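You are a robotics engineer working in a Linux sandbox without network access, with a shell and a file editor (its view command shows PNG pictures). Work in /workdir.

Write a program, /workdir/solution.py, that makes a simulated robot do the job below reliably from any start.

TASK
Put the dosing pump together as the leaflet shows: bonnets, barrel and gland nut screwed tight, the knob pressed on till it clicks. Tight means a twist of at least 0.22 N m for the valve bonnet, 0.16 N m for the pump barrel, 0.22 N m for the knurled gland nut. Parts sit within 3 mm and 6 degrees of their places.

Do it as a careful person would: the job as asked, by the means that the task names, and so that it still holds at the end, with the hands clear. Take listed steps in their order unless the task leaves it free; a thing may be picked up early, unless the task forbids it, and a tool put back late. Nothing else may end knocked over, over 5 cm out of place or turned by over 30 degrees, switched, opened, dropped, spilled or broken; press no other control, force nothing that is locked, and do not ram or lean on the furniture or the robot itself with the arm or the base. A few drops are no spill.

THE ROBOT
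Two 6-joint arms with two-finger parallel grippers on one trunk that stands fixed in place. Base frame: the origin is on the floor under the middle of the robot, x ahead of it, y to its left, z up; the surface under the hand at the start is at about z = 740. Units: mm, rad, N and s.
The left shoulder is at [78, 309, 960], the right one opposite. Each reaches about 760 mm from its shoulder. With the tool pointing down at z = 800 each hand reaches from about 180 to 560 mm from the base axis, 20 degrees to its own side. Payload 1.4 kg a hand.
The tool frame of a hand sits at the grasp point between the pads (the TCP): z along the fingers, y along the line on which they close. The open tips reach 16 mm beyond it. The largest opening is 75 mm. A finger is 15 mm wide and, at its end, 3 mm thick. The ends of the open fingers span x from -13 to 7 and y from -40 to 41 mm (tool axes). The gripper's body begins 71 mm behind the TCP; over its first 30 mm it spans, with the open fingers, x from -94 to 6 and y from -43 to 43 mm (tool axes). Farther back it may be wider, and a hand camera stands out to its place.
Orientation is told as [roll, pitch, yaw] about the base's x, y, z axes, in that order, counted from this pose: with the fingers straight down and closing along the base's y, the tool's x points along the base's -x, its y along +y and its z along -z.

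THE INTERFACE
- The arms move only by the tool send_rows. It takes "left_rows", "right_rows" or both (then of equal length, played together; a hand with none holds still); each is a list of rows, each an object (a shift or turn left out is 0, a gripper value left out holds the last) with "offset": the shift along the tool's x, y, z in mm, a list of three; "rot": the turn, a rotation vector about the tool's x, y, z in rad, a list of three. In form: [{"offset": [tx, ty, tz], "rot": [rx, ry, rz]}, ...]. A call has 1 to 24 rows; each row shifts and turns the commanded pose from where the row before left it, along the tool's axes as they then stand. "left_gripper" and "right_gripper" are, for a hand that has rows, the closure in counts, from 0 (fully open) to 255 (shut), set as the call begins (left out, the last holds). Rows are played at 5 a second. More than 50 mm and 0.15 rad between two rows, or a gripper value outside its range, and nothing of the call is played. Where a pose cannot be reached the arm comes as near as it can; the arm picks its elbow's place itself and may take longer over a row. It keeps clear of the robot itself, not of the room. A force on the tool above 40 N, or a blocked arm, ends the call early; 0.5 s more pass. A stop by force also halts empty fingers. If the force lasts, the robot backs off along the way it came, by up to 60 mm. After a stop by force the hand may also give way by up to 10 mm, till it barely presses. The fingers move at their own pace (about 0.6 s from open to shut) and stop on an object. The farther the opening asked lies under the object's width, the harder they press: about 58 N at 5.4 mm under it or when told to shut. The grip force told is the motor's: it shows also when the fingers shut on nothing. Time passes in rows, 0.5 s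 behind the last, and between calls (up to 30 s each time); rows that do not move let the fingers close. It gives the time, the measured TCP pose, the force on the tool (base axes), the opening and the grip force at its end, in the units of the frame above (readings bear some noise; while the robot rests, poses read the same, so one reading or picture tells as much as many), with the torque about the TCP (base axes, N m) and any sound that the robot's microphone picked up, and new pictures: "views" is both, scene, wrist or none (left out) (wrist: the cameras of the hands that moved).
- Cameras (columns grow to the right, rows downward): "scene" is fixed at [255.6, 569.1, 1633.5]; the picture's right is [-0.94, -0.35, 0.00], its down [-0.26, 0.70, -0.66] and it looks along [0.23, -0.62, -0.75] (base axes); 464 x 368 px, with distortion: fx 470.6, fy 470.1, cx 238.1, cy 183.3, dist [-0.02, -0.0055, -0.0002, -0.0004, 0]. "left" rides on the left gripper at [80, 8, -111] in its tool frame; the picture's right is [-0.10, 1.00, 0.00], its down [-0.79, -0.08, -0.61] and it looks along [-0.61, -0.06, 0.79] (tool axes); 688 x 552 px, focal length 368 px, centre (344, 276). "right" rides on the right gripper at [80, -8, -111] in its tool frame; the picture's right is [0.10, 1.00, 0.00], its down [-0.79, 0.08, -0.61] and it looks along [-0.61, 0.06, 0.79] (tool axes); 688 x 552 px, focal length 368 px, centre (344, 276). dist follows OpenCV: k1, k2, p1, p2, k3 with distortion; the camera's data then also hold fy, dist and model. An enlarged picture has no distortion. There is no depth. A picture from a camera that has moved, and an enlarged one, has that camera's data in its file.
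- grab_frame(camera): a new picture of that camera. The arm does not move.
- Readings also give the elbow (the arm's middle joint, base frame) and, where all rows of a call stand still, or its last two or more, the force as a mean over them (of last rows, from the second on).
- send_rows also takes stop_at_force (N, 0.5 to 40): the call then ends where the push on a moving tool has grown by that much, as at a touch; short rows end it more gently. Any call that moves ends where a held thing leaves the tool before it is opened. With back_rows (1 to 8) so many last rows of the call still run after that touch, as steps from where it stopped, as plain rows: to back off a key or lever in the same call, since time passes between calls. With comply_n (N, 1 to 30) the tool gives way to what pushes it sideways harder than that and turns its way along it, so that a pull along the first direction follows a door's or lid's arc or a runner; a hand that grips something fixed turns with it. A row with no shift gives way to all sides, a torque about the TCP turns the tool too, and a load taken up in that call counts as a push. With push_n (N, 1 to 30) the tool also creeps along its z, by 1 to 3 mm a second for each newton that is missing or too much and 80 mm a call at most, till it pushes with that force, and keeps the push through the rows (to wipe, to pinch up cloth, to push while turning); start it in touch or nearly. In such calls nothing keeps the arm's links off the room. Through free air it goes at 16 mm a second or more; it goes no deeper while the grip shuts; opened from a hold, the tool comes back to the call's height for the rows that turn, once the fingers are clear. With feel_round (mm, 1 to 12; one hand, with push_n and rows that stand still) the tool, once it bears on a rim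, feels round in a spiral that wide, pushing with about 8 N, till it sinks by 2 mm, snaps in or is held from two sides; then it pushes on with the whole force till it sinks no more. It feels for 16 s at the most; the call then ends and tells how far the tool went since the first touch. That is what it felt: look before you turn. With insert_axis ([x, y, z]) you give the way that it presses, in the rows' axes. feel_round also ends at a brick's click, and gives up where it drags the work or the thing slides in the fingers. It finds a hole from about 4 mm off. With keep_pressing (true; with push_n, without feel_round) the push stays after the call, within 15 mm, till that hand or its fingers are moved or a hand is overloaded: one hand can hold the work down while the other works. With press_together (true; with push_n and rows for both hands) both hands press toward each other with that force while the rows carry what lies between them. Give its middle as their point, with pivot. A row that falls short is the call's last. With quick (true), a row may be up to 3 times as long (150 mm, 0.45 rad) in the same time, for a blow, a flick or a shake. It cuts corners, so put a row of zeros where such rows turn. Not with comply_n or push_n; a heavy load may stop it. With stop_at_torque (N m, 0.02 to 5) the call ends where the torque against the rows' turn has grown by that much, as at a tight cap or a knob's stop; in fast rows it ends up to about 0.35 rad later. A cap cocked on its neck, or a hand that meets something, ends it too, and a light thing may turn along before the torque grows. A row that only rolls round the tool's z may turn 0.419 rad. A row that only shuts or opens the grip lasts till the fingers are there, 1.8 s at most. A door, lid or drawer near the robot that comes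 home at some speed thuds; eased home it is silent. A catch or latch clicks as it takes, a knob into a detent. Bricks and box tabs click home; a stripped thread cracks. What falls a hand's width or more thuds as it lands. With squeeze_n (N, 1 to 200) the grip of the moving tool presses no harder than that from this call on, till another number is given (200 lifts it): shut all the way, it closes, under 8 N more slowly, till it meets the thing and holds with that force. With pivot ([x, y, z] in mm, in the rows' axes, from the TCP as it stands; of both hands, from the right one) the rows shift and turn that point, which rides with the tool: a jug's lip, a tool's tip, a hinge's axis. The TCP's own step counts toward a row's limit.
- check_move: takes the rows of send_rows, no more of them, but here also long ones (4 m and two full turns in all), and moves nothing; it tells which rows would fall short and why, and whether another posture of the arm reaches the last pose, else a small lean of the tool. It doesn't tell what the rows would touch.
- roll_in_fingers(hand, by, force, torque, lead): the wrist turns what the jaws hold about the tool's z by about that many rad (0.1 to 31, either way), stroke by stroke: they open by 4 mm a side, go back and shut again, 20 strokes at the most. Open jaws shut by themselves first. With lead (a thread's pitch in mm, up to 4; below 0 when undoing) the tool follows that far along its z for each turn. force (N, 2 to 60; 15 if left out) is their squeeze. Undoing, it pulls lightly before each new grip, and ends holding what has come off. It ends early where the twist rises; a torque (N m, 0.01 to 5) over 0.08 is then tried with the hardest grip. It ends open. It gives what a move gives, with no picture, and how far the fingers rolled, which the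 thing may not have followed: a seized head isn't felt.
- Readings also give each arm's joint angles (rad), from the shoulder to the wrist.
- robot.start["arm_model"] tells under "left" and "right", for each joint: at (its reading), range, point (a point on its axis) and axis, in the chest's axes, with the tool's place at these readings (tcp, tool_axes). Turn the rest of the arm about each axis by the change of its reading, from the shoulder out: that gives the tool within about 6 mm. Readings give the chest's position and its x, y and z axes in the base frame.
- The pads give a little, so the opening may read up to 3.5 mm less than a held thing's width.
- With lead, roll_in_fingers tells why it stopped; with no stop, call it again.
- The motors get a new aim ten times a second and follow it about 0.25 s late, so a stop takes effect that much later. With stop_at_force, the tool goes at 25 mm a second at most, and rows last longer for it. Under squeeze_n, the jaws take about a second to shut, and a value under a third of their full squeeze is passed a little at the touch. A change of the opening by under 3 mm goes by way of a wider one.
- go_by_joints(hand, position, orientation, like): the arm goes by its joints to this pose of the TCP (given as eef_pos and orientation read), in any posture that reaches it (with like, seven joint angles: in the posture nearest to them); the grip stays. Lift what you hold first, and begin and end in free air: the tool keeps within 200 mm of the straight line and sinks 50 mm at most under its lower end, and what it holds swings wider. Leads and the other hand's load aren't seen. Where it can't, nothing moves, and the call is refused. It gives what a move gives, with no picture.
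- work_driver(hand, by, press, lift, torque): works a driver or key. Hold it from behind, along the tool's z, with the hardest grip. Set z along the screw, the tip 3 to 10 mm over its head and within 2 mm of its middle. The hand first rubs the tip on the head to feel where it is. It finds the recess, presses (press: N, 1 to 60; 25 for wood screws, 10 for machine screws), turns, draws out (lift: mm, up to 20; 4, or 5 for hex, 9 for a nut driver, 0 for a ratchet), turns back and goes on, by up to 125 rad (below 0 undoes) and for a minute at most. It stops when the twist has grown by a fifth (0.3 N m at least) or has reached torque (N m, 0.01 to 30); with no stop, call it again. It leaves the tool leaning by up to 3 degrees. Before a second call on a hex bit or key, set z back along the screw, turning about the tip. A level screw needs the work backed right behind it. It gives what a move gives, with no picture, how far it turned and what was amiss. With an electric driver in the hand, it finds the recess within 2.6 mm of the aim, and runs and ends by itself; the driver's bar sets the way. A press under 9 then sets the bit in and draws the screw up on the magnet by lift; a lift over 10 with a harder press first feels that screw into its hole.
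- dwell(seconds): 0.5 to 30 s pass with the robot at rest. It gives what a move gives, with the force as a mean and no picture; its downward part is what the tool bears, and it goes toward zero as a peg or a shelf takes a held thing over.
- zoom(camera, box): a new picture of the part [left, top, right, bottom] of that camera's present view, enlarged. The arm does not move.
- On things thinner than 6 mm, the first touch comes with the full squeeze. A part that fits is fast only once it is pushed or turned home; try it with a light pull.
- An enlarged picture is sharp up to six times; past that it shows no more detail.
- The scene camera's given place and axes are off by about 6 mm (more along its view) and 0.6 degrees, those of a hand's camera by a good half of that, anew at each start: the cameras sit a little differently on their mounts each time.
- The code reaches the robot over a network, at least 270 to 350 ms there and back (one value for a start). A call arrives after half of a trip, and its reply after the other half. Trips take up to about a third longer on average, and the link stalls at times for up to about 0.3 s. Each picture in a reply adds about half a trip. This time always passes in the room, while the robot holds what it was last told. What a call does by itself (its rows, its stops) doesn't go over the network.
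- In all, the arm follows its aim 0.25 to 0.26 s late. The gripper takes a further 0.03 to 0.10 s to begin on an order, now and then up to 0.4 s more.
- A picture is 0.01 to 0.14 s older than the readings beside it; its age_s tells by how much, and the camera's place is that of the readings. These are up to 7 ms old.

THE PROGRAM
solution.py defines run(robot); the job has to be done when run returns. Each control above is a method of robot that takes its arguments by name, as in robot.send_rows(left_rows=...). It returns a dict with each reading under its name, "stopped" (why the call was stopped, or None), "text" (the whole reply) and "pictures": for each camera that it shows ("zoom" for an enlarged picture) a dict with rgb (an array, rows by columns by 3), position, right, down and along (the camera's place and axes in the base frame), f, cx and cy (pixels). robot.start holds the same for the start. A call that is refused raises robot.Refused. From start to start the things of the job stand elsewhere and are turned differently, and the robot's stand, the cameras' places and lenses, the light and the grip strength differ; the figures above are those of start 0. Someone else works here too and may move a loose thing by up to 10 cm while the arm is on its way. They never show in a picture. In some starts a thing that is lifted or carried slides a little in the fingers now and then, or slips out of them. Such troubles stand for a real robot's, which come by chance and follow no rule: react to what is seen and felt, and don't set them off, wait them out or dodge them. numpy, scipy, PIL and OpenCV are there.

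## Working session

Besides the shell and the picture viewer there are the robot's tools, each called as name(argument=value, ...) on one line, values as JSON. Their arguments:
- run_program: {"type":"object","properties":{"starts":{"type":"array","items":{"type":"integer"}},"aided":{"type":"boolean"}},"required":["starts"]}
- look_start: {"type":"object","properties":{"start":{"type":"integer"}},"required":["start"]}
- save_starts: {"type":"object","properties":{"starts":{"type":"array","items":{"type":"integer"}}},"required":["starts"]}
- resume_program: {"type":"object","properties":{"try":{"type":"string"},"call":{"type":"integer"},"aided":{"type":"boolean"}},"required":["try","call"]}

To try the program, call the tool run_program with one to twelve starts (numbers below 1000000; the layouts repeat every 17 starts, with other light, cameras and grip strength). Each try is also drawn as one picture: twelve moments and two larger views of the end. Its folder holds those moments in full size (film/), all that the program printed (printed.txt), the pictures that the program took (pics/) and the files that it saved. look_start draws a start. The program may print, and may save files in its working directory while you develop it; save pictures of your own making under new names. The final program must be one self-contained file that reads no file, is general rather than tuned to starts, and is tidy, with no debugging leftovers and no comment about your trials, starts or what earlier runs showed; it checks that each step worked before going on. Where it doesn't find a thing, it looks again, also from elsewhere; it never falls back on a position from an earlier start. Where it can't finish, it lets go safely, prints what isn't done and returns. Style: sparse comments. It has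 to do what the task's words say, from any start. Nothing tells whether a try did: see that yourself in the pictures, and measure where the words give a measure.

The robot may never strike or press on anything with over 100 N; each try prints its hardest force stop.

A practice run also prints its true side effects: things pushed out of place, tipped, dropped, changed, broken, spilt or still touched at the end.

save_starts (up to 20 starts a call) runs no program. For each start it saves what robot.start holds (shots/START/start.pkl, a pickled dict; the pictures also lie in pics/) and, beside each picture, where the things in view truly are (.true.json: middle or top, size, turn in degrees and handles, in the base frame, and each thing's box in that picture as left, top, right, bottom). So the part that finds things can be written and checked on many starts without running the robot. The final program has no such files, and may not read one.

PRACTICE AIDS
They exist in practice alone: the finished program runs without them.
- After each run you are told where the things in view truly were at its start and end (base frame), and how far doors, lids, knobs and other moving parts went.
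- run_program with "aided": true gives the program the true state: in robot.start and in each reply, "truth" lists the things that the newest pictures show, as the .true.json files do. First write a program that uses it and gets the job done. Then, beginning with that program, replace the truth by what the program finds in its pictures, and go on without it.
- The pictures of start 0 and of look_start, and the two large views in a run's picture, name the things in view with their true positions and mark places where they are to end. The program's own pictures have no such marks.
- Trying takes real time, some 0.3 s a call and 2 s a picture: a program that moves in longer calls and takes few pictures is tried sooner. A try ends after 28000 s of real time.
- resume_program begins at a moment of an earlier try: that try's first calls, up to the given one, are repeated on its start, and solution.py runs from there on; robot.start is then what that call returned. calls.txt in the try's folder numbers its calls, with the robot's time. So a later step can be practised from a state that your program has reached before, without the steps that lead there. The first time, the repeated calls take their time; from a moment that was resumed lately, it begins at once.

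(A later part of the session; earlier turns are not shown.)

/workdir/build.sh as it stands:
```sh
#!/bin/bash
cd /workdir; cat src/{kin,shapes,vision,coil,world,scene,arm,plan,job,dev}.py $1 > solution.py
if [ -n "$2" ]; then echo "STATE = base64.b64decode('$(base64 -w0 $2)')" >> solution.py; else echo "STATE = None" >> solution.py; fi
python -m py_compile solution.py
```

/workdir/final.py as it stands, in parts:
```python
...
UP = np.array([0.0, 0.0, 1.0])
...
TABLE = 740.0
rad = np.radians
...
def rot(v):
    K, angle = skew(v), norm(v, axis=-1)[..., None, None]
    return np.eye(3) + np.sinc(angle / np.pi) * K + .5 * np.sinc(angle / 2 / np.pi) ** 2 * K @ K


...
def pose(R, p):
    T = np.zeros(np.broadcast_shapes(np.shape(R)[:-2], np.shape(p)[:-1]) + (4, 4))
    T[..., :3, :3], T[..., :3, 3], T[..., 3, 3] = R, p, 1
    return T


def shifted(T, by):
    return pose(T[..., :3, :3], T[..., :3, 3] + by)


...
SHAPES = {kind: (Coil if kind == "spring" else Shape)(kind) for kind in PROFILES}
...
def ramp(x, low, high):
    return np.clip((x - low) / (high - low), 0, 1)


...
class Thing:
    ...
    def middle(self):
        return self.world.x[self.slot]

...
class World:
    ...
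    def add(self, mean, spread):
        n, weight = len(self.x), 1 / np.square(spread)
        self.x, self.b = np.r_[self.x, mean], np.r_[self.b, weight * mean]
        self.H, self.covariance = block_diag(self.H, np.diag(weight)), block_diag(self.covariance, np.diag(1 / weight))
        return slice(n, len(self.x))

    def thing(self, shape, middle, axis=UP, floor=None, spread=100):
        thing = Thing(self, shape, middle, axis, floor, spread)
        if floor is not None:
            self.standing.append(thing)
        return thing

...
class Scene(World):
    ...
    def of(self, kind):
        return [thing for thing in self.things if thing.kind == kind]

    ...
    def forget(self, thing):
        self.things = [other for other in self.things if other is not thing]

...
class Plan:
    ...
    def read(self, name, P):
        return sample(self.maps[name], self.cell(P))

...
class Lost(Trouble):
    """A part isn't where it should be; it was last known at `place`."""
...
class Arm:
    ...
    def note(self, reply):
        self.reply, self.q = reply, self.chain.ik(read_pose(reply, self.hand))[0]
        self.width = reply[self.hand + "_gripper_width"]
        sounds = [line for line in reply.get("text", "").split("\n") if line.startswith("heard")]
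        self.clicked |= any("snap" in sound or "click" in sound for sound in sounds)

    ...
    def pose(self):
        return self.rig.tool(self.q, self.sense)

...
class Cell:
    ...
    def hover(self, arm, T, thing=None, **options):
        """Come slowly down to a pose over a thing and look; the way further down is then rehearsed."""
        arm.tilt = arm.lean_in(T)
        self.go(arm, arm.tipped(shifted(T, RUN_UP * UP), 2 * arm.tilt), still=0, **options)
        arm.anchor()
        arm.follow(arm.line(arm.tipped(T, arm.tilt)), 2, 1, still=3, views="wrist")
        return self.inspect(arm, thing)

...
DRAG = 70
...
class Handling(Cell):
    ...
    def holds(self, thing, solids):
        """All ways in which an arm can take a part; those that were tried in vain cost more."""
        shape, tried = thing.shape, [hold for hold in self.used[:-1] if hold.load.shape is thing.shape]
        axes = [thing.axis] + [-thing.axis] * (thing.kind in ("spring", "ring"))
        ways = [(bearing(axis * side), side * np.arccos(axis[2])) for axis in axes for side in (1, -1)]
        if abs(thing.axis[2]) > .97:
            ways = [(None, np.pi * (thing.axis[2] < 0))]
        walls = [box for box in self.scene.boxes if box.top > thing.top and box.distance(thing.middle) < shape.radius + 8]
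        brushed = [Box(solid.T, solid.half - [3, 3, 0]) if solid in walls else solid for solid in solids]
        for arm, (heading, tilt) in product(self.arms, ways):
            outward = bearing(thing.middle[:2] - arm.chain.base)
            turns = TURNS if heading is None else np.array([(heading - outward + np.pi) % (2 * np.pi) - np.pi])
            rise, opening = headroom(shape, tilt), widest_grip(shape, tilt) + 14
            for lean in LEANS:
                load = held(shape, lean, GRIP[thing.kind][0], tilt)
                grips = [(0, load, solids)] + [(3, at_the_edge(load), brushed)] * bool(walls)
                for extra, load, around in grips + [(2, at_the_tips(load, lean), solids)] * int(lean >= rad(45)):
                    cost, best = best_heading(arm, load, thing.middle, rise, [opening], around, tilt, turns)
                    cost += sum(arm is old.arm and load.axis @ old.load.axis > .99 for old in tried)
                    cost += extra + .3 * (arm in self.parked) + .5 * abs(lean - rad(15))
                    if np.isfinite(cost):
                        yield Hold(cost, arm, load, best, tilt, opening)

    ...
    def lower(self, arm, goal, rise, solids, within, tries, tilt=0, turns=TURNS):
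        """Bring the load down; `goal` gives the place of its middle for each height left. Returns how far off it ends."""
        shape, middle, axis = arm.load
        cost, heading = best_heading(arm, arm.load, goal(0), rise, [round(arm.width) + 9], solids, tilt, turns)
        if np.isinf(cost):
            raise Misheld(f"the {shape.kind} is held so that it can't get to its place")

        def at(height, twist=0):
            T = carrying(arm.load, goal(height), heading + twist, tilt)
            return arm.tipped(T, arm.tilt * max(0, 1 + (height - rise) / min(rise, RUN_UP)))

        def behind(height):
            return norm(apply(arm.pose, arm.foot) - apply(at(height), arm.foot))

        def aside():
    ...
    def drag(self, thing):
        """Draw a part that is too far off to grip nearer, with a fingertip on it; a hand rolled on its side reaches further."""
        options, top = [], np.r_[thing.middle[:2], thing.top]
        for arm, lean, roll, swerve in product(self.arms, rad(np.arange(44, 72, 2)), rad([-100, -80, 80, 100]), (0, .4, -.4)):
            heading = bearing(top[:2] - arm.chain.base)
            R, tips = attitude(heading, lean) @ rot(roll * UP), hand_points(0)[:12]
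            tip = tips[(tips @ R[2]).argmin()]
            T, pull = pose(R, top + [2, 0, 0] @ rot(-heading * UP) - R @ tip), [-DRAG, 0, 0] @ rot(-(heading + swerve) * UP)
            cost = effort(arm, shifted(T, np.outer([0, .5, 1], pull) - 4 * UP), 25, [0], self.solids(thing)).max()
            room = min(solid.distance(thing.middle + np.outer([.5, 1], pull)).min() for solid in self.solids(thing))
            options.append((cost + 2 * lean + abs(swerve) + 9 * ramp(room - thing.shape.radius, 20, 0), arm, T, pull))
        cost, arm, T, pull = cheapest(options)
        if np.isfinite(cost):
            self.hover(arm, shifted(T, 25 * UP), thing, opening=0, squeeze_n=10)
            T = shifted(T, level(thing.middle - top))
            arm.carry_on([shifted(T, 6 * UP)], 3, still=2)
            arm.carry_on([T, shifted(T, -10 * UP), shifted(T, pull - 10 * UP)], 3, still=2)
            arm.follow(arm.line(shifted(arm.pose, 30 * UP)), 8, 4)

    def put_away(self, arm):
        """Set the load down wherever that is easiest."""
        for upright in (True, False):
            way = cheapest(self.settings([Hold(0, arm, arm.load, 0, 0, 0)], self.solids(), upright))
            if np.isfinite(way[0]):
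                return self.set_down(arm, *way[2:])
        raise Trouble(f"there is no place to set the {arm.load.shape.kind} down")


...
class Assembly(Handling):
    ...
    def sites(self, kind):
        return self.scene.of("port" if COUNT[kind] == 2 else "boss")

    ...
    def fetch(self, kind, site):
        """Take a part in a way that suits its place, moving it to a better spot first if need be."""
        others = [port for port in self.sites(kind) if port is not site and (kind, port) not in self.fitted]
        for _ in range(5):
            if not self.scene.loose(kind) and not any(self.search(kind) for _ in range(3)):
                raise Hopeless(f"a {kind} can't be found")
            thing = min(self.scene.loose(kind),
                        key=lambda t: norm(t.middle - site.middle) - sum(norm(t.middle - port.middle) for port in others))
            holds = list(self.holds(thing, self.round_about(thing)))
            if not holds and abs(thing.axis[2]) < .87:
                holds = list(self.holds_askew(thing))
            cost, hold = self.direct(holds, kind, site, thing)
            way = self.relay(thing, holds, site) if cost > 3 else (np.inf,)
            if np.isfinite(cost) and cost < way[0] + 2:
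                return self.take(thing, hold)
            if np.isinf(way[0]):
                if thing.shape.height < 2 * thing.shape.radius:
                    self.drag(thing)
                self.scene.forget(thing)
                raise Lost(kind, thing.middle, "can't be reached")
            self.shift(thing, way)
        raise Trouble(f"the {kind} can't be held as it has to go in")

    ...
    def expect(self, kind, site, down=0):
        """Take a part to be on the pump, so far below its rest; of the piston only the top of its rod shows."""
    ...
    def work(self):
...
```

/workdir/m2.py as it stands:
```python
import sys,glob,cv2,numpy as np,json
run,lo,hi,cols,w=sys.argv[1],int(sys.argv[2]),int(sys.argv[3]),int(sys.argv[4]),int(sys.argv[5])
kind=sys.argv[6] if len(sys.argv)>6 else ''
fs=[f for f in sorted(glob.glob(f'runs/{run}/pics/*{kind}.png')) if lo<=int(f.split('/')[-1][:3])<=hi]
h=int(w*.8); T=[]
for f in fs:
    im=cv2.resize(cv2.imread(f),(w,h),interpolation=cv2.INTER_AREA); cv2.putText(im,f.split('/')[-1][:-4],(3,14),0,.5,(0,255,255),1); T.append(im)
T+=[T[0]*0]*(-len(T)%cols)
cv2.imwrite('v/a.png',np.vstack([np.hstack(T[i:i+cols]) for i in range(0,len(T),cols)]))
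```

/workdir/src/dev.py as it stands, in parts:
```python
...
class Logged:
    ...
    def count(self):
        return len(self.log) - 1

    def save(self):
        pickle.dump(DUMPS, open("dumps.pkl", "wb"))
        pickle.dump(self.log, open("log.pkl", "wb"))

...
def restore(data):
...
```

resume_program(try="040_start117", call=71, aided=true)

```text
start 117: the program ran to its end; ended at 296 s after 11 calls; force stops 0; side effects: none; picture: runs/043_start117/film.png
truly, at the start (base frame, mm): valve seat middle [690.0, 67.0, 748.0], turned 177.0 degrees; poppet middle [659.0, -3.0, 755.0], turned 8.0 degrees; valve spring middle [494.0, -43.0, 748.0], turned -142.0 degrees; valve seat middle [400.0, -149.0, 748.0], turned 126.0 degrees; poppet middle [365.0, -53.0, 755.0], turned -175.0 degrees; valve spring middle [476.0, -128.0, 748.0], turned -105.0 degrees; seal ring middle [646.0, -187.0, 744.0], turned -156.0 degrees; piston middle [649.0, -400.0, 792.0], turned 70.0 degrees; guide bush middle [752.0, -570.0, 748.0], turned -82.0 degrees; valve bonnet middle [505.0, 239.0, 775.0], turned 0.0 degrees; valve bonnet middle [357.0, -233.0, 775.0], turned 99.0 degrees; pump barrel middle [415.0, -517.0, 780.0], turned 169.0 degrees; knurled gland nut middle [493.0, -492.0, 752.0], turned -96.0 degrees; rod knob middle [540.0, -415.0, 751.0], turned -138.0 degrees
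truly, at the end (base frame, mm): valve seat middle [743.0, 94.0, 754.0], turned 44.0 degrees; poppet middle [659.0, -3.0, 755.0], turned 8.0 degrees; valve seat middle [535.0, -278.0, 796.0], turned 105.0 degrees; seal ring middle [646.0, -187.0, 744.0], turned -156.0 degrees; piston middle [649.0, -400.0, 792.0], turned 70.0 degrees; guide bush middle [752.0, -570.0, 748.0], turned -82.0 degrees; valve bonnet middle [505.0, 239.0, 775.0], turned 0.0 degrees; pump barrel middle [415.0, -517.0, 780.0], turned 169.0 degrees; knurled gland nut middle [493.0, -492.0, 752.0], turned -96.0 degrees; leaflet middle [850.0, -274.0, 873.0], turned -92.0 degrees
94 drag 11 4.44 [ 62. -80.]
98       track seat 0.80 1 [ 2.31 -0.52  2.27]
98   thing [758.67  98.97 748.25]
99    at [-0.35 -0.08  4.59] [-4.8, 1.3, 1.8] [([768.0, 96.0, 748.0], 177.0, 0)]
100    at [ 2.84 -1.08 -3.61] [-1.2, 0.3, 0.6] [([770.0, 95.0, 749.0], 178.0, 11)]
101    at [-9.06  2.29 -5.31] [4.6, -1.4, -0.7] [([767.0, 97.0, 749.0], 176.0, 8)]
102    at [-17.77   7.47  -6.58] [4.0, -0.6, -0.9] [([764.0, 100.0, 750.0], 179.0, 29)]
103    at [-31.92  11.88  -9.72] [3.5, -0.8, 0.9] [([754.0, 102.0, 753.0], -166.0, 75)]
104    at [-73.61  18.29 -20.2 ] [3.2, -1.8, -0.5] [([743.0, 94.0, 754.0], 44.0, 90)]
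105    up [([743.0, 94.0, 754.0], 44.0, 90)]
```

```bash
cd /workdir && sed -i 's/for beyond in (11,)/for beyond in (20,)/' ex22.py && ./build.sh ex22.py runs/041_start117/state_94.pkl
```

```text
(no output)
```

resume_program(try="040_start117", call=71, aided=true)

```text
start 117: the program ran to its end; ended at 299 s after 11 calls; force stops 0; side effects: none; picture: runs/044_start117/film.png
truly, at the start (base frame, mm): valve seat middle [690.0, 67.0, 748.0], turned 177.0 degrees; poppet middle [659.0, -3.0, 755.0], turned 8.0 degrees; valve spring middle [494.0, -43.0, 748.0], turned -142.0 degrees; valve seat middle [400.0, -149.0, 748.0], turned 126.0 degrees; poppet middle [365.0, -53.0, 755.0], turned -175.0 degrees; valve spring middle [476.0, -128.0, 748.0], turned -105.0 degrees; seal ring middle [646.0, -187.0, 744.0], turned -156.0 degrees; piston middle [649.0, -400.0, 792.0], turned 70.0 degrees; guide bush middle [752.0, -570.0, 748.0], turned -82.0 degrees; valve bonnet middle [505.0, 239.0, 775.0], turned 0.0 degrees; valve bonnet middle [357.0, -233.0, 775.0], turned 99.0 degrees; pump barrel middle [415.0, -517.0, 780.0], turned 169.0 degrees; knurled gland nut middle [493.0, -492.0, 752.0], turned -96.0 degrees; rod knob middle [540.0, -415.0, 751.0], turned -138.0 degrees
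truly, at the end (base frame, mm): valve seat middle [708.0, 113.0, 748.0], turned 178.0 degrees; poppet middle [659.0, -3.0, 755.0], turned 8.0 degrees; valve seat middle [535.0, -278.0, 796.0], turned 105.0 degrees; seal ring middle [646.0, -187.0, 744.0], turned -156.0 degrees; piston middle [649.0, -400.0, 792.0], turned 70.0 degrees; guide bush middle [752.0, -570.0, 748.0], turned -82.0 degrees; valve bonnet middle [505.0, 239.0, 775.0], turned 0.0 degrees; pump barrel middle [415.0, -517.0, 780.0], turned 169.0 degrees; knurled gland nut middle [493.0, -492.0, 752.0], turned -96.0 degrees; leaflet middle [850.0, -274.0, 873.0], turned -92.0 degrees
94 drag 20 5.29 [ 64. -80.]
98       track seat 0.76 2 [ 1.96 -0.7   3.12]
98   thing [759.16  98.77 748.2 ]
99    at [ 3.94 -0.13 15.91] [-4.3, 1.1, 1.9] [([768.0, 96.0, 748.0], 177.0, 0)]
100    at [ 1.82  0.   -4.81] [-3.5, 0.5, 1.7] [([767.0, 96.0, 749.0], 177.0, 3)]
101    at [-7.25  2.01 -5.83] [5.2, -1.6, -1.1] [([761.0, 98.0, 749.0], 177.0, 3)]
102    at [-18.22   5.08  -5.79] [4.6, -1.0, -0.2] [([752.0, 100.0, 749.0], 177.0, 3)]
103    at [-32.1    8.7   -5.92] [4.7, -0.9, -0.9] [([739.0, 103.0, 749.0], 178.0, 3)]
104    at [-65.59  19.51  -5.5 ] [3.4, -0.6, 0.1] [([709.0, 113.0, 749.0], 178.0, 3)]
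105    up [([708.0, 113.0, 748.0], 178.0, 0)]
```

```bash
cd /workdir && cp bak/final2.py solution.py
```

```text
(no output)
```

```bash
cd /workdir && python - <<'E'
s=open('src/job.py').read()
def sub(a,b):
    global s
    assert s.count(a)==1,a
    s=s.replace(a,b)
sub('''        """Draw a part that is too far off to grip nearer, with a fingertip on it; a hand rolled on its side reaches further."""
        options, top = [], np.r_[thing.middle[:2], thing.top]
        for arm, lean, roll, swerve in product(self.arms, rad(np.arange(44, 72, 2)), rad([-100, -80, 80, 100]), (0, .4, -.4)):
''','''        """Draw a part that is too far off to grip nearer with a fingertip, and tell where it should then be.

        A hand rolled on its side reaches further; a narrow part tips over unless it is hooked by its far edge.
        """
        options, top, radius = [], np.r_[thing.middle[:2], thing.top], thing.shape.radius
        ways = rad(np.arange(44, 72, 2)), rad([-100, -80, 80, 100]), (0, .4, -.4), [2] + [radius + 2, radius + 6] * int(radius < 15)
        for arm, lean, roll, swerve, beyond in product(self.arms, *ways):
''')
sub('''        ways = rad(np.arange(44, 72, 2)), rad([-100, -80, 80, 100]), (0, .4, -.4), [2] + [radius + 2, radius + 6] * int(radius < 15)
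        for arm, lean, roll, swerve, beyond in product(self.arms, *ways):
''','''        leans, reaches = rad(np.arange(44, 72, 2)), [2] + [radius + 2, radius + 6] * int(radius < 15)
        for arm, lean, roll, swerve, reach in product(self.arms, leans, rad([-100, -80, 80, 100]), (0, .4, -.4), reaches):
''')
sub('''            T, pull = pose(R, top + [2, 0, 0] @ rot(-heading * UP) - R @ tip), [-DRAG, 0, 0] @ rot(-(heading + swerve) * UP)
''','''            T, pull = pose(R, top + [reach, 0, 0] @ rot(-heading * UP) - R @ tip), [-DRAG, 0, 0] @ rot(-(heading + swerve) * UP)
''')
sub('''abs(swerve) + 9 * ramp(room - thing.shape.radius, 20, 0), arm, T, pull))''','''abs(swerve) + 9 * ramp(room - radius, 20, 0) - reach / 2, arm, T, pull))''')
a=s.index('        if np.isfinite(cost):\n            self.hover(arm, shifted(T, 25 * UP), thing, opening=0'); b=s.index('    def put_away')
body=s[a:b].split('\n')[1:]
s=s[:a]+'        if np.isinf(cost):\n            return thing.middle\n'+'\n'.join(l[4:] for l in body if l)+'\n        return thing.middle + pull\n\n'+s[b:]
sub('''                if thing.shape.height < 2 * thing.shape.radius:
                    self.drag(thing)
                self.scene.forget(thing)
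                raise Lost(kind, thing.middle, "can't be reached")''','''                place = self.drag(thing) if thing.shape.height < 2 * thing.shape.radius else thing.middle
                self.scene.forget(thing)
                raise Lost(kind, place, "can't be reached")''')
open('src/job.py','w').write(s)
E
python mk.py; diff bak/final2.py final.py; cat > ex23.py <<'E'
LIMIT = 470
def run(robot):
    robot = Logged(robot); now = robot.start
    try:
        c = restore(STATE)
        for arm in c.arms:
            arm.note(now); arm.command = None
        c.parked = {c.arms[0]}
        for t in list(c.scene.of("seat")):
            c.scene.forget(t)
        c.fitted, c.done = {}, set()
        port = min(c.sites("seat"), key=lambda p: p.middle[1])
        c.expect("seat", port); c.done.add(("seat", port))
        c.scene.things.append(c.scene.thing(SHAPES["seat"], np.array([759, 98, 748.5]), UP, TABLE, 4))
        plain = c.to_do
        c.to_do = lambda: [s for s in plain() if s[0] == "seat"]
        c.work()
    except Exception:
        log(traceback.format_exc())
    print("".join(l[:170].rstrip() + "\n" for l in open("log.txt") if "track" not in l)[-3500:])
def checkpoint(c): pass
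E
./build.sh ex23.py runs/041_start117/state_94.pkl; grep CPU runs/041_start117/log.txt
```

```text
undefined set()
unused defs {'run'}
unused globals set()
unused attrs set()
2430 lines; >130: 0 max 128
2087,2089c2087,2093
<         """Draw a part that is too far off to grip nearer, with a fingertip on it; a hand rolled on its side reaches further."""
<         options, top = [], np.r_[thing.middle[:2], thing.top]
<         for arm, lean, roll, swerve in product(self.arms, rad(np.arange(44, 72, 2)), rad([-100, -80, 80, 100]), (0, .4, -.4)):
---
>         """Draw a part that is too far off to grip nearer with a fingertip, and tell where it should then be.
> 
>         A hand rolled on its side reaches further; a narrow part tips over unless it is hooked by its far edge.
>         """
>         options, top, radius = [], np.r_[thing.middle[:2], thing.top], thing.shape.radius
>         leans, reaches = rad(np.arange(44, 72, 2)), [2] + [radius + 2, radius + 6] * int(radius < 15)
>         for arm, lean, roll, swerve, reach in product(self.arms, leans, rad([-100, -80, 80, 100]), (0, .4, -.4), reaches):
2093c2097
<             T, pull = pose(R, top + [2, 0, 0] @ rot(-heading * UP) - R @ tip), [-DRAG, 0, 0] @ rot(-(heading + swerve) * UP)
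---
>             T, pull = pose(R, top + [reach, 0, 0] @ rot(-heading * UP) - R @ tip), [-DRAG, 0, 0] @ rot(-(heading + swerve) * UP)
2096c2100
<             options.append((cost + 2 * lean + abs(swerve) + 9 * ramp(room - thing.shape.radius, 20, 0), arm, T, pull))
---
>             options.append((cost + 2 * lean + abs(swerve) + 9 * ramp(room - radius, 20, 0) - reach / 2, arm, T, pull))
2098,2103c2102,2109
<         if np.isfinite(cost):
<             self.hover(arm, shifted(T, 25 * UP), thing, opening=0, squeeze_n=10)
<             T = shifted(T, level(thing.middle - top))
<             arm.carry_on([shifted(T, 6 * UP)], 3, still=2)
<             arm.carry_on([T, shifted(T, -10 * UP), shifted(T, pull - 10 * UP)], 3, still=2)
<             arm.follow(arm.line(shifted(arm.pose, 30 * UP)), 8, 4)
---
>         if np.isinf(cost):
>             return thing.middle
>         self.hover(arm, shifted(T, 25 * UP), thing, opening=0, squeeze_n=10)
>         T = shifted(T, level(thing.middle - top))
>         arm.carry_on([shifted(T, 6 * UP)], 3, still=2)
>         arm.carry_on([T, shifted(T, -10 * UP), shifted(T, pull - 10 * UP)], 3, still=2)
>         arm.follow(arm.line(shifted(arm.pose, 30 * UP)), 8, 4)
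>         return thing.middle + pull
2197,2198c2203
<                 if thing.shape.height < 2 * thing.shape.radius:
<                     self.drag(thing)
---
>                 place = self.drag(thing) if thing.shape.height < 2 * thing.shape.radius else thing.middle
2200c2205
<                 raise Lost(kind, thing.middle, "can't be reached")
---
>                 raise Lost(kind, place, "can't be reached")
458 CPU 239.63 1938.36 592
```

resume_program(try="040_start117", call=71, aided=true)

```text
start 117: the program ran to its end; ended at 424 s after 44 calls; force stops 0; side effects: none; picture: runs/045_start117/film.png
truly, at the start (base frame, mm): valve seat middle [690.0, 67.0, 748.0], turned 177.0 degrees; poppet middle [659.0, -3.0, 755.0], turned 8.0 degrees; valve spring middle [494.0, -43.0, 748.0], turned -142.0 degrees; valve seat middle [400.0, -149.0, 748.0], turned 126.0 degrees; poppet middle [365.0, -53.0, 755.0], turned -175.0 degrees; valve spring middle [476.0, -128.0, 748.0], turned -105.0 degrees; seal ring middle [646.0, -187.0, 744.0], turned -156.0 degrees; piston middle [649.0, -400.0, 792.0], turned 70.0 degrees; guide bush middle [752.0, -570.0, 748.0], turned -82.0 degrees; valve bonnet middle [505.0, 239.0, 775.0], turned 0.0 degrees; valve bonnet middle [357.0, -233.0, 775.0], turned 99.0 degrees; pump barrel middle [415.0, -517.0, 780.0], turned 169.0 degrees; knurled gland nut middle [493.0, -492.0, 752.0], turned -96.0 degrees; rod knob middle [540.0, -415.0, 751.0], turned -138.0 degrees
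truly, at the end (base frame, mm): valve seat middle [534.0, -122.0, 796.0], turned 153.0 degrees; poppet middle [659.0, -3.0, 755.0], turned 8.0 degrees; valve spring middle [494.0, -43.0, 748.0], turned -142.0 degrees; valve seat middle [535.0, -278.0, 796.0], turned 105.0 degrees; poppet middle [365.0, -53.0, 755.0], turned -175.0 degrees; valve spring middle [476.0, -128.0, 748.0], turned -105.0 degrees; seal ring middle [646.0, -187.0, 744.0], turned -156.0 degrees; piston middle [649.0, -400.0, 792.0], turned 70.0 degrees; guide bush middle [752.0, -570.0, 748.0], turned -82.0 degrees; valve bonnet middle [505.0, 239.0, 775.0], turned 0.0 degrees; valve bonnet middle [357.0, -233.0, 775.0], turned 99.0 degrees; pump barrel middle [415.0, -517.0, 780.0], turned 169.0 degrees; knurled gland nut middle [493.0, -492.0, 752.0], turned -96.0 degrees; rod knob middle [540.0, -415.0, 751.0], turned -138.0 degrees; leaflet middle [850.0, -274.0, 873.0], turned -92.0 degrees
Trying again: the seat can't be reached.
94 fetch seat inf inf 0
94 drag seat -4.75 left [ 0.86 -0.25 -0.44] [-0.35 -0.92 -0.16] [-67.25  19.43   0.  ]
99   above [ 4.74 -1.41 19.14] [([768.0, 96.0, 748.0], 177.0, 0), ([535.0, -278.0, 796.0], 105.0, 0)]
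101   dragged [-0.43 -1.39 -7.23] [3.3, -2.1, -0.8] [([703.0, 121.0, 749.0], -179.0, 3), ([535.0, -278.0, 796.0], 105.0, 0)]
102 TROUBLE the seat can't be reached
103 SEARCH seat [691.96 117.98 748.16]
106 stray? seat 1.33 0.80 [688.   128.26 746.97] [ 0. -0.  1.]
106 FOUND seat [686.44 128.72 748.46] [0. 0. 1.] [([696.0, 126.0, 748.0], -179.0, 0)]
106 fetch seat 5.28 3.02 14
106 take seat [686.44 128.72 748.46] 0.60 left [ 51.   -30.29   0.  ]
110   down [-0.14  0.59 -1.72]
111   shut 26.70 57.90
115    load seat 0.62 [ 4.23  0.84 -6.75] [ 0.04 -0.35 -0.05]
115   hover [-2.03  0.62 -0.34] [-40.19  51.11]
116   gate [-0.83  0.12 -0.98] [-0.1  -0.12 -0.24  0.42 -0.15 -0.08]
117   reading [ 1.83 -0.75 -0.12]
120   set down seat True [ 0.71 -0.4   0.08] [([427.0, -4.0, 748.0], 171.0, 0)]
120 fetch seat 0.47 inf 62
120 take seat [417.54  -1.15 748.58] 0.47 right [20.   39.88  0.  ]
128   down [ 1.11  0.44 -0.32]
129   shut 26.10 57.80
133    load seat 0.76 [ 0.24  0.09 -0.72] [-0.02 -0.61  0.01]
133   hover [ 0.88 -3.07  0.44] [21.15 19.96]
134   gate [-1.29  0.29 -1.6 ] [-0.1  -0.06 -0.24  0.1  -0.1  -0.15]
135   reading [-0.06 -0.03  0.01]
135   seen [-0.06 -0.03  0.01] [0.7, -0.1, 5.3] [([534.0, -122.0, 797.0], 153.0, 0)]
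138   sits? seat True [-0.09  0.18  0.08] 0.27 [([534.0, -122.0, 796.0], 153.0, 0)]
```

```bash
cd /workdir && cp final.py solution.py; cp final.py bak/final3.py
```

```text
(no output)
```

run_program(starts=[120,121,122,123,124])

```text
start 120: the program ran to its end; ended at 2058 s after 592 calls; force stops 0; side effects: none; picture: runs/046_start120/film.png
truly, at the start (base frame, mm): valve seat middle [393.0, 61.0, 748.0], turned 171.0 degrees; poppet middle [348.0, 277.0, 755.0], turned -135.0 degrees; valve spring middle [445.0, 248.0, 751.0], turned 83.0 degrees; valve seat middle [301.0, 141.0, 748.0], turned 39.0 degrees; poppet middle [660.0, 126.0, 755.0], turned 126.0 degrees; valve spring middle [376.0, 386.0, 748.0], turned -106.0 degrees; seal ring middle [356.0, -26.0, 744.0], turned -138.0 degrees; piston middle [574.0, -50.0, 792.0], turned 69.0 degrees; guide bush middle [656.0, -216.0, 748.0], turned -131.0 degrees; valve bonnet middle [594.0, 86.0, 775.0], turned 88.0 degrees; valve bonnet middle [361.0, 126.0, 775.0], turned 77.0 degrees; pump barrel middle [451.0, -309.0, 780.0], turned 179.0 degrees; knurled gland nut middle [525.0, -248.0, 752.0], turned -3.0 degrees; rod knob middle [312.0, -178.0, 751.0], turned 23.0 degrees
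truly, at the end (base frame, mm): piston middle [485.0, 50.0, 854.0], turned 84.0 degrees; guide bush middle [486.0, 50.0, 863.0], turned -98.0 degrees; valve bonnet middle [485.0, -28.0, 818.0], turned 84.0 degrees; valve bonnet middle [485.0, 128.0, 818.0], turned -40.0 degrees; pump barrel middle [485.0, 50.0, 823.0], turned -139.0 degrees; knurled gland nut middle [485.0, 50.0, 863.0], turned 15.0 degrees; rod knob middle [485.0, 50.0, 907.0], turned 56.0 degrees
Trying again: the spring isn't where it was.
Trying again: the bonnet fell from the fingers.
Trying again: the bush fell from the fingers.
Trying again: the nut fell from the fingers.
Trying again: the nut isn't where it was.
The pump is assembled.

start 121: the program ran to its end; ended at 1885 s after 591 calls; force stops 0; side effects: none; picture: runs/046_start121/film.png
truly, at the start (base frame, mm): valve seat middle [455.0, 15.0, 748.0], turned -21.0 degrees; poppet middle [454.0, 313.0, 755.0], turned -67.0 degrees; valve seat middle [384.0, 88.0, 748.0], turned 180.0 degrees; poppet middle [623.0, 455.0, 755.0], turned -175.0 degrees; valve spring middle [411.0, 162.0, 748.0], turned -177.0 degrees; seal ring middle [418.0, -133.0, 744.0], turned 26.0 degrees; piston middle [664.0, -152.0, 792.0], turned 156.0 degrees; guide bush middle [372.0, -7.0, 748.0], turned 168.0 degrees; valve bonnet middle [444.0, 217.0, 775.0], turned 164.0 degrees; valve bonnet middle [680.0, 16.0, 775.0], turned -88.0 degrees; pump barrel middle [601.0, -273.0, 780.0], turned 118.0 degrees; knurled gland nut middle [593.0, -157.0, 752.0], turned 26.0 degrees; rod knob middle [439.0, -61.0, 751.0], turned 4.0 degrees
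truly, at the end (base frame, mm): piston middle [535.0, 50.0, 854.0], turned 179.0 degrees; guide bush middle [535.0, 50.0, 863.0], turned -176.0 degrees; valve bonnet middle [535.0, 128.0, 818.0], turned 149.0 degrees; valve bonnet middle [535.0, -28.0, 818.0], turned -107.0 degrees; pump barrel middle [535.0, 50.0, 823.0], turned 151.0 degrees; knurled gland nut middle [535.0, 50.0, 863.0], turned 42.0 degrees; rod knob middle [535.0, 51.0, 907.0], turned 21.0 degrees
The pump is assembled.

start 122: the program ran to its end; ended at 1721 s after 514 calls; force stops 0; side effects: none; picture: runs/046_start122/film.png
truly, at the start (base frame, mm): valve seat middle [467.0, 116.0, 748.0], turned 145.0 degrees; poppet middle [447.0, -117.0, 755.0], turned 103.0 degrees; valve spring middle [293.0, 105.0, 748.0], turned -136.0 degrees; valve seat middle [514.0, 222.0, 748.0], turned 41.0 degrees; poppet middle [325.0, 29.0, 755.0], turned -141.0 degrees; valve spring middle [309.0, 75.0, 747.0], turned 114.0 degrees; seal ring middle [532.0, 157.0, 744.0], turned -14.0 degrees; piston middle [712.0, -46.0, 792.0], turned -100.0 degrees; guide bush middle [681.0, 31.0, 748.0], turned -51.0 degrees; valve bonnet middle [367.0, -148.0, 775.0], turned 60.0 degrees; valve bonnet middle [587.0, 34.0, 775.0], turned 108.0 degrees; pump barrel middle [567.0, -202.0, 780.0], turned -94.0 degrees; knurled gland nut middle [667.0, -291.0, 752.0], turned -151.0 degrees; rod knob middle [310.0, -28.0, 751.0], turned 19.0 degrees
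truly, at the end (base frame, mm): piston middle [449.0, 25.0, 854.0], turned -130.0 degrees; guide bush middle [450.0, 25.0, 863.0], turned -90.0 degrees; valve bonnet middle [394.0, 80.0, 818.0], turned 74.0 degrees; valve bonnet middle [504.0, -30.0, 818.0], turned 92.0 degrees; pump barrel middle [449.0, 25.0, 823.0], turned -66.0 degrees; knurled gland nut middle [449.0, 25.0, 863.0], turned -125.0 degrees; rod knob middle [450.0, 25.0, 907.0], turned 38.0 degrees
The pump is assembled.

start 123: the program ran to its end; ended at 2028 s after 577 calls; force stops 0; side effects: none; picture: runs/046_start123/film.png
truly, at the start (base frame, mm): valve seat middle [587.0, 241.0, 748.0], turned -125.0 degrees; poppet middle [399.0, 437.0, 755.0], turned -154.0 degrees; valve spring middle [424.0, 592.0, 748.0], turned 82.0 degrees; valve seat middle [358.0, 181.0, 748.0], turned 55.0 degrees; poppet middle [620.0, 576.0, 755.0], turned -49.0 degrees; valve spring middle [398.0, 553.0, 748.0], turned 41.0 degrees; seal ring middle [603.0, 48.0, 744.0], turned -168.0 degrees; piston middle [679.0, -21.0, 792.0], turned -167.0 degrees; guide bush middle [438.0, -55.0, 748.0], turned 163.0 degrees; valve bonnet middle [616.0, 367.0, 775.0], turned 90.0 degrees; valve bonnet middle [306.0, 114.0, 775.0], turned 171.0 degrees; pump barrel middle [516.0, 57.0, 780.0], turned 56.0 degrees; knurled gland nut middle [623.0, -118.0, 752.0], turned 122.0 degrees; rod knob middle [324.0, 347.0, 751.0], turned -46.0 degrees
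truly, at the end (base frame, mm): piston middle [485.0, 250.0, 854.0], turned -123.0 degrees; guide bush middle [485.0, 250.0, 863.0], turned -161.0 degrees; valve bonnet middle [485.0, 328.0, 818.0], turned 121.0 degrees; valve bonnet middle [485.0, 172.0, 818.0], turned -177.0 degrees; pump barrel middle [485.0, 250.0, 823.0], turned 94.0 degrees; knurled gland nut middle [485.0, 250.0, 863.0], turned 166.0 degrees; rod knob middle [484.0, 249.0, 907.0], turned -77.0 degrees
Trying again: the bonnet fell from the fingers.
Trying again: the bonnet has slid in the fingers.
Trying again: the barrel was moved.
Trying again: the nut fell from the fingers.
Trying again: the nut isn't where it was.
The pump is assembled.

start 124: the program ran to its end; ended at 1707 s after 522 calls; force stops 0; side effects: none; picture: runs/046_start124/film.png
truly, at the start (base frame, mm): valve seat middle [388.0, 175.0, 748.0], turned -176.0 degrees; poppet middle [642.0, 262.0, 755.0], turned 171.0 degrees; valve spring middle [501.0, 495.0, 748.0], turned 136.0 degrees; valve seat middle [353.0, 256.0, 748.0], turned -85.0 degrees; poppet middle [409.0, 104.0, 755.0], turned 44.0 degrees; valve spring middle [619.0, 216.0, 748.0], turned -110.0 degrees; seal ring middle [609.0, 94.0, 744.0], turned -166.0 degrees; piston middle [658.0, -99.0, 792.0], turned -110.0 degrees; guide bush middle [341.0, -132.0, 748.0], turned -4.0 degrees; valve bonnet middle [395.0, 389.0, 775.0], turned -81.0 degrees; valve bonnet middle [400.0, 496.0, 775.0], turned -45.0 degrees; pump barrel middle [607.0, -296.0, 780.0], turned -71.0 degrees; knurled gland nut middle [506.0, -109.0, 752.0], turned -96.0 degrees; rod knob middle [360.0, -61.0, 751.0], turned -131.0 degrees
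truly, at the end (base frame, mm): piston middle [485.0, 100.0, 854.0], turned -76.0 degrees; guide bush middle [485.0, 99.0, 863.0], turned 18.0 degrees; valve bonnet middle [485.0, 22.0, 818.0], turned -137.0 degrees; valve bonnet middle [485.0, 178.0, 818.0], turned -99.0 degrees; pump barrel middle [485.0, 100.0, 823.0], turned -28.0 degrees; knurled gland nut middle [485.0, 100.0, 863.0], turned -95.0 degrees; rod knob middle [485.0, 99.0, 907.0], turned -105.0 degrees
Trying again: the seat was moved.
The pump is assembled.
```

```bash
cd /workdir && cmp solution.py runs/046_start124/solution.py && echo same && grep -c "log(\|truth\|checkpoint\|open(" solution.py; grep -n "log(\|truth\|checkpoint\|open(" solution.py; python - <<'E'
from PIL import Image, ImageDraw
import glob
ims=[]
for s in (116,118,119,120,121,122,123,124):
    d=glob.glob(f'runs/04[06]_start{s}')[0]
    a=Image.open(sorted(glob.glob(d+'/film/*.png'))[-1]).convert('RGB').resize((480,385))
    b=Image.open(sorted(glob.glob(d+'/pics/*.png'))[-1]).convert('RGB').resize((480,385))
    ImageDraw.Draw(a).text((4,4),str(s),fill=(255,255,0)); ims+=[a,b]
M=Image.new('RGB',(480*4,385*4))
for i,im in enumerate(ims): M.paste(im,((i%4)*480,(i//4)*385))
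M.save('v/ends3.png')
E
python m2.py 046_start120 125 250 8 245 t
```

```text
same
0
```

View /workdir/v/ends3.png

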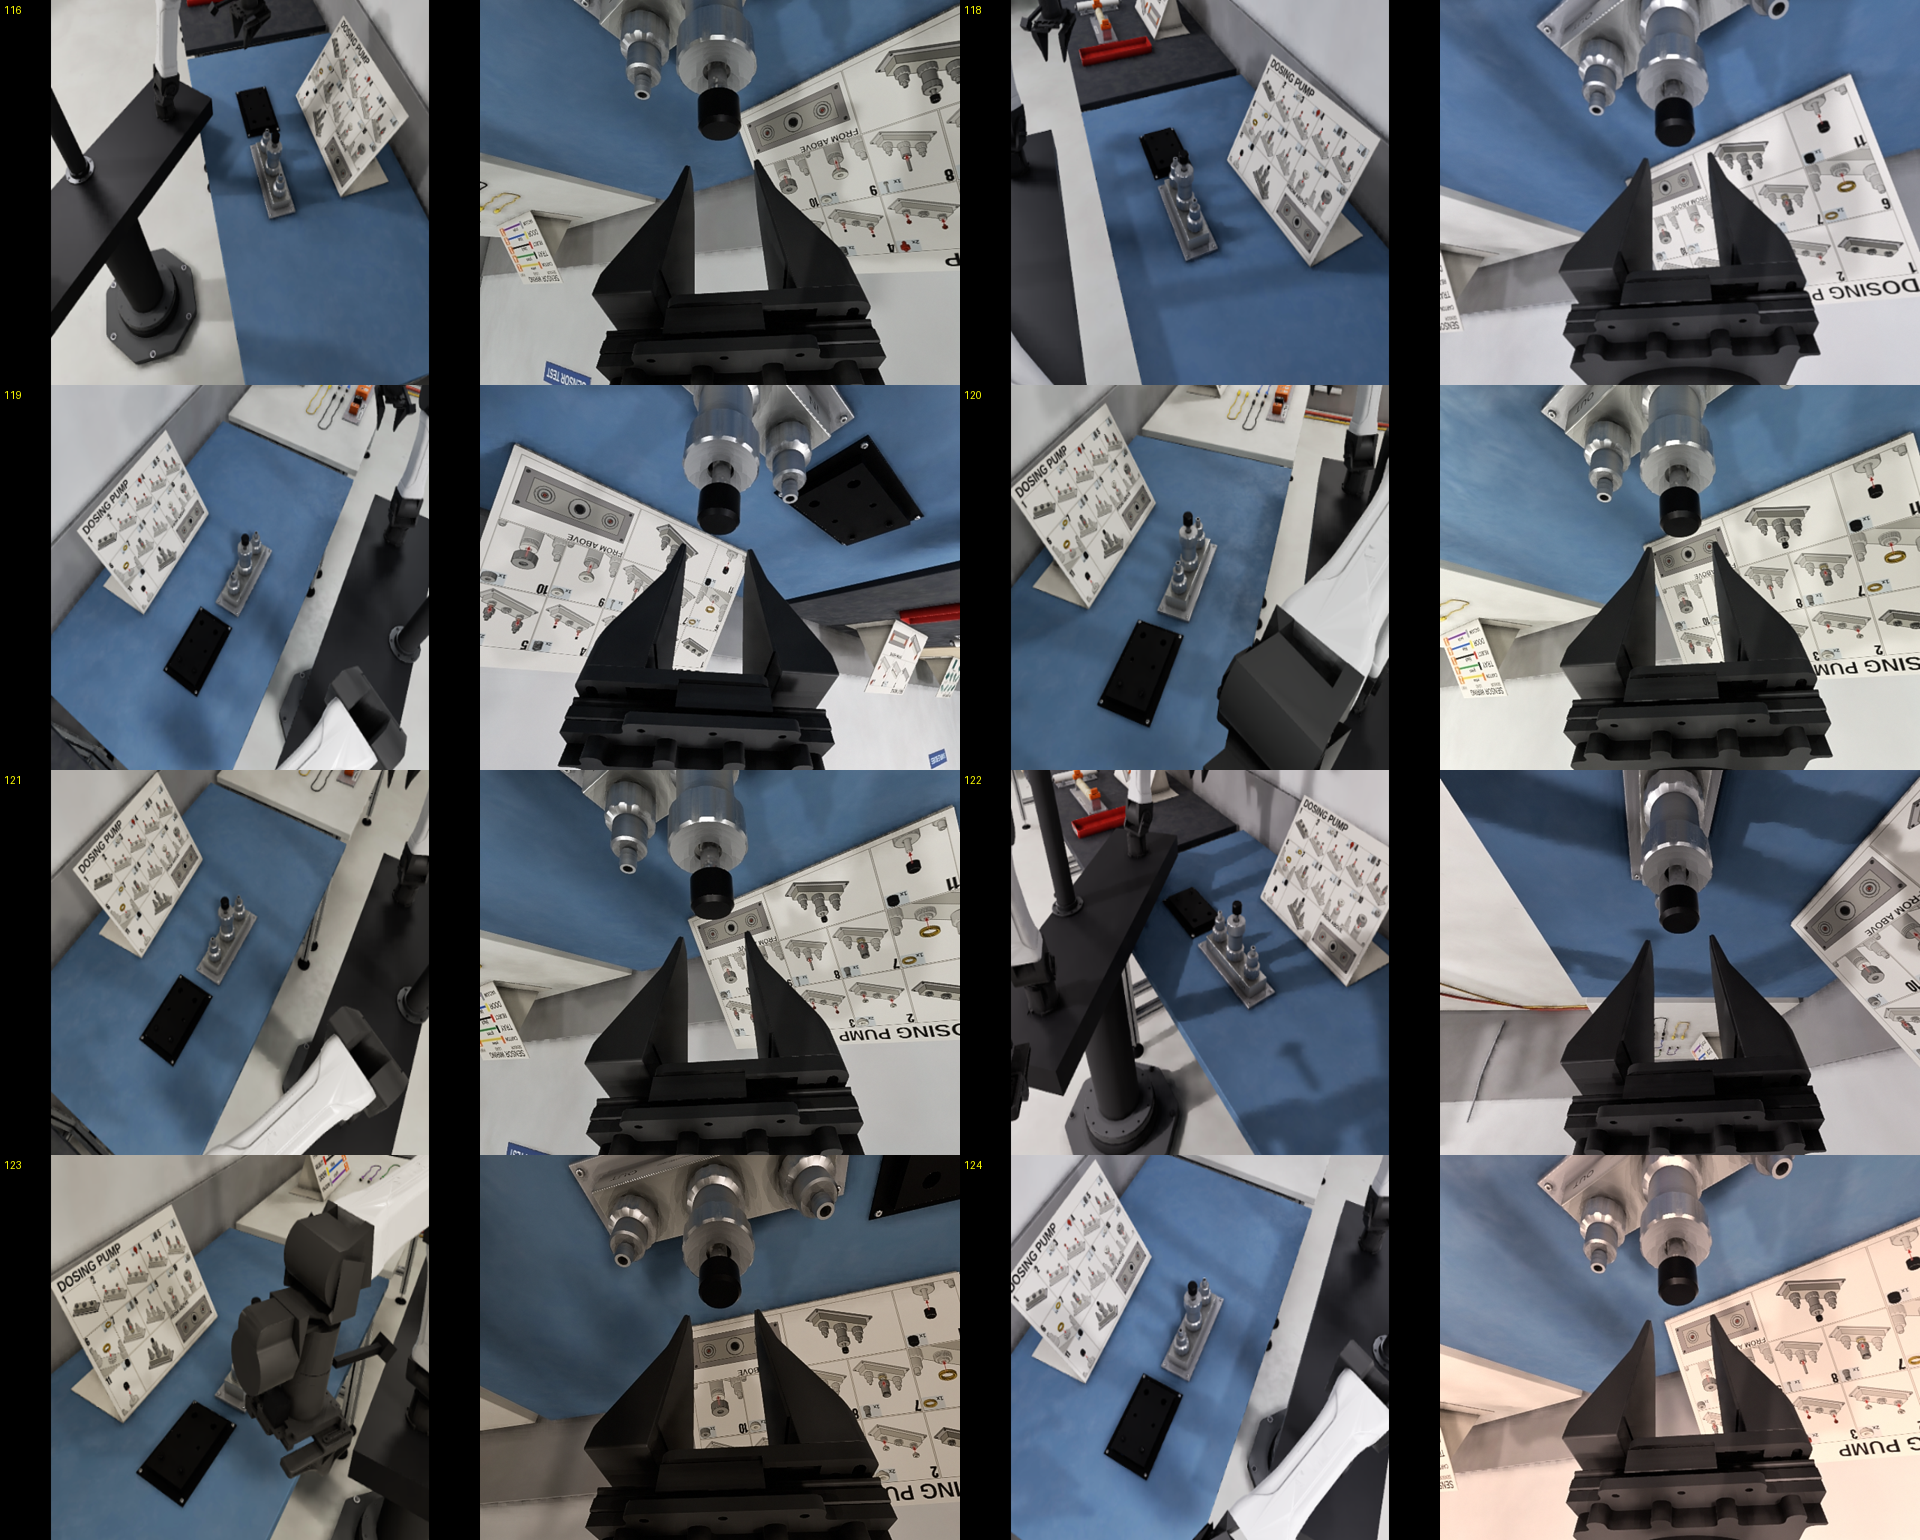

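View /workdir/v/a.png

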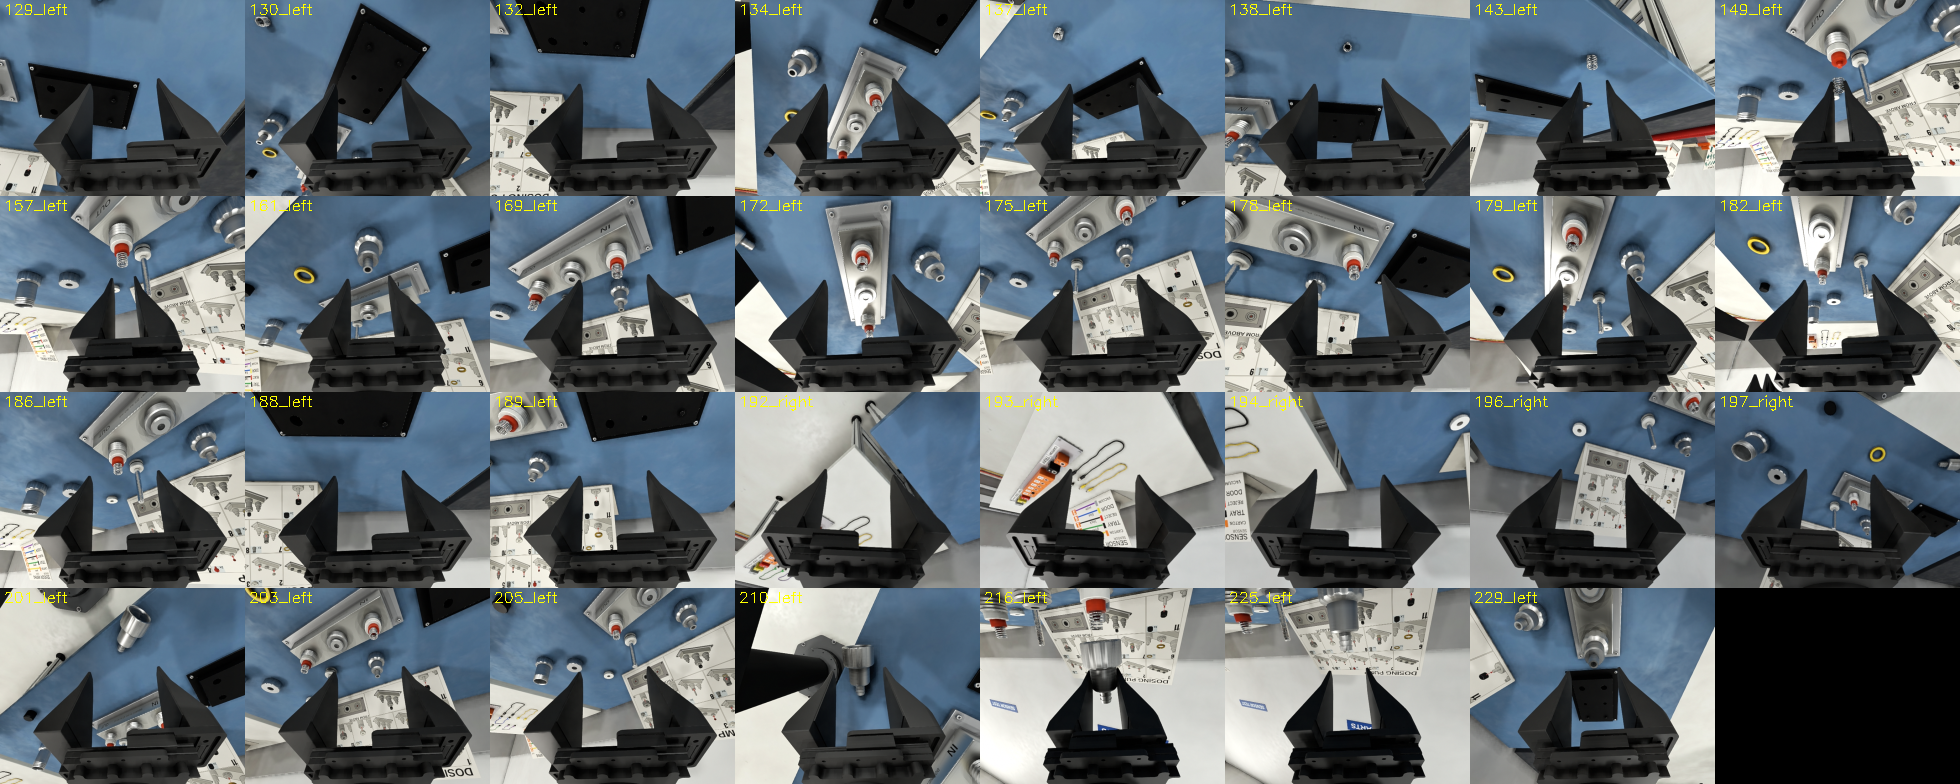

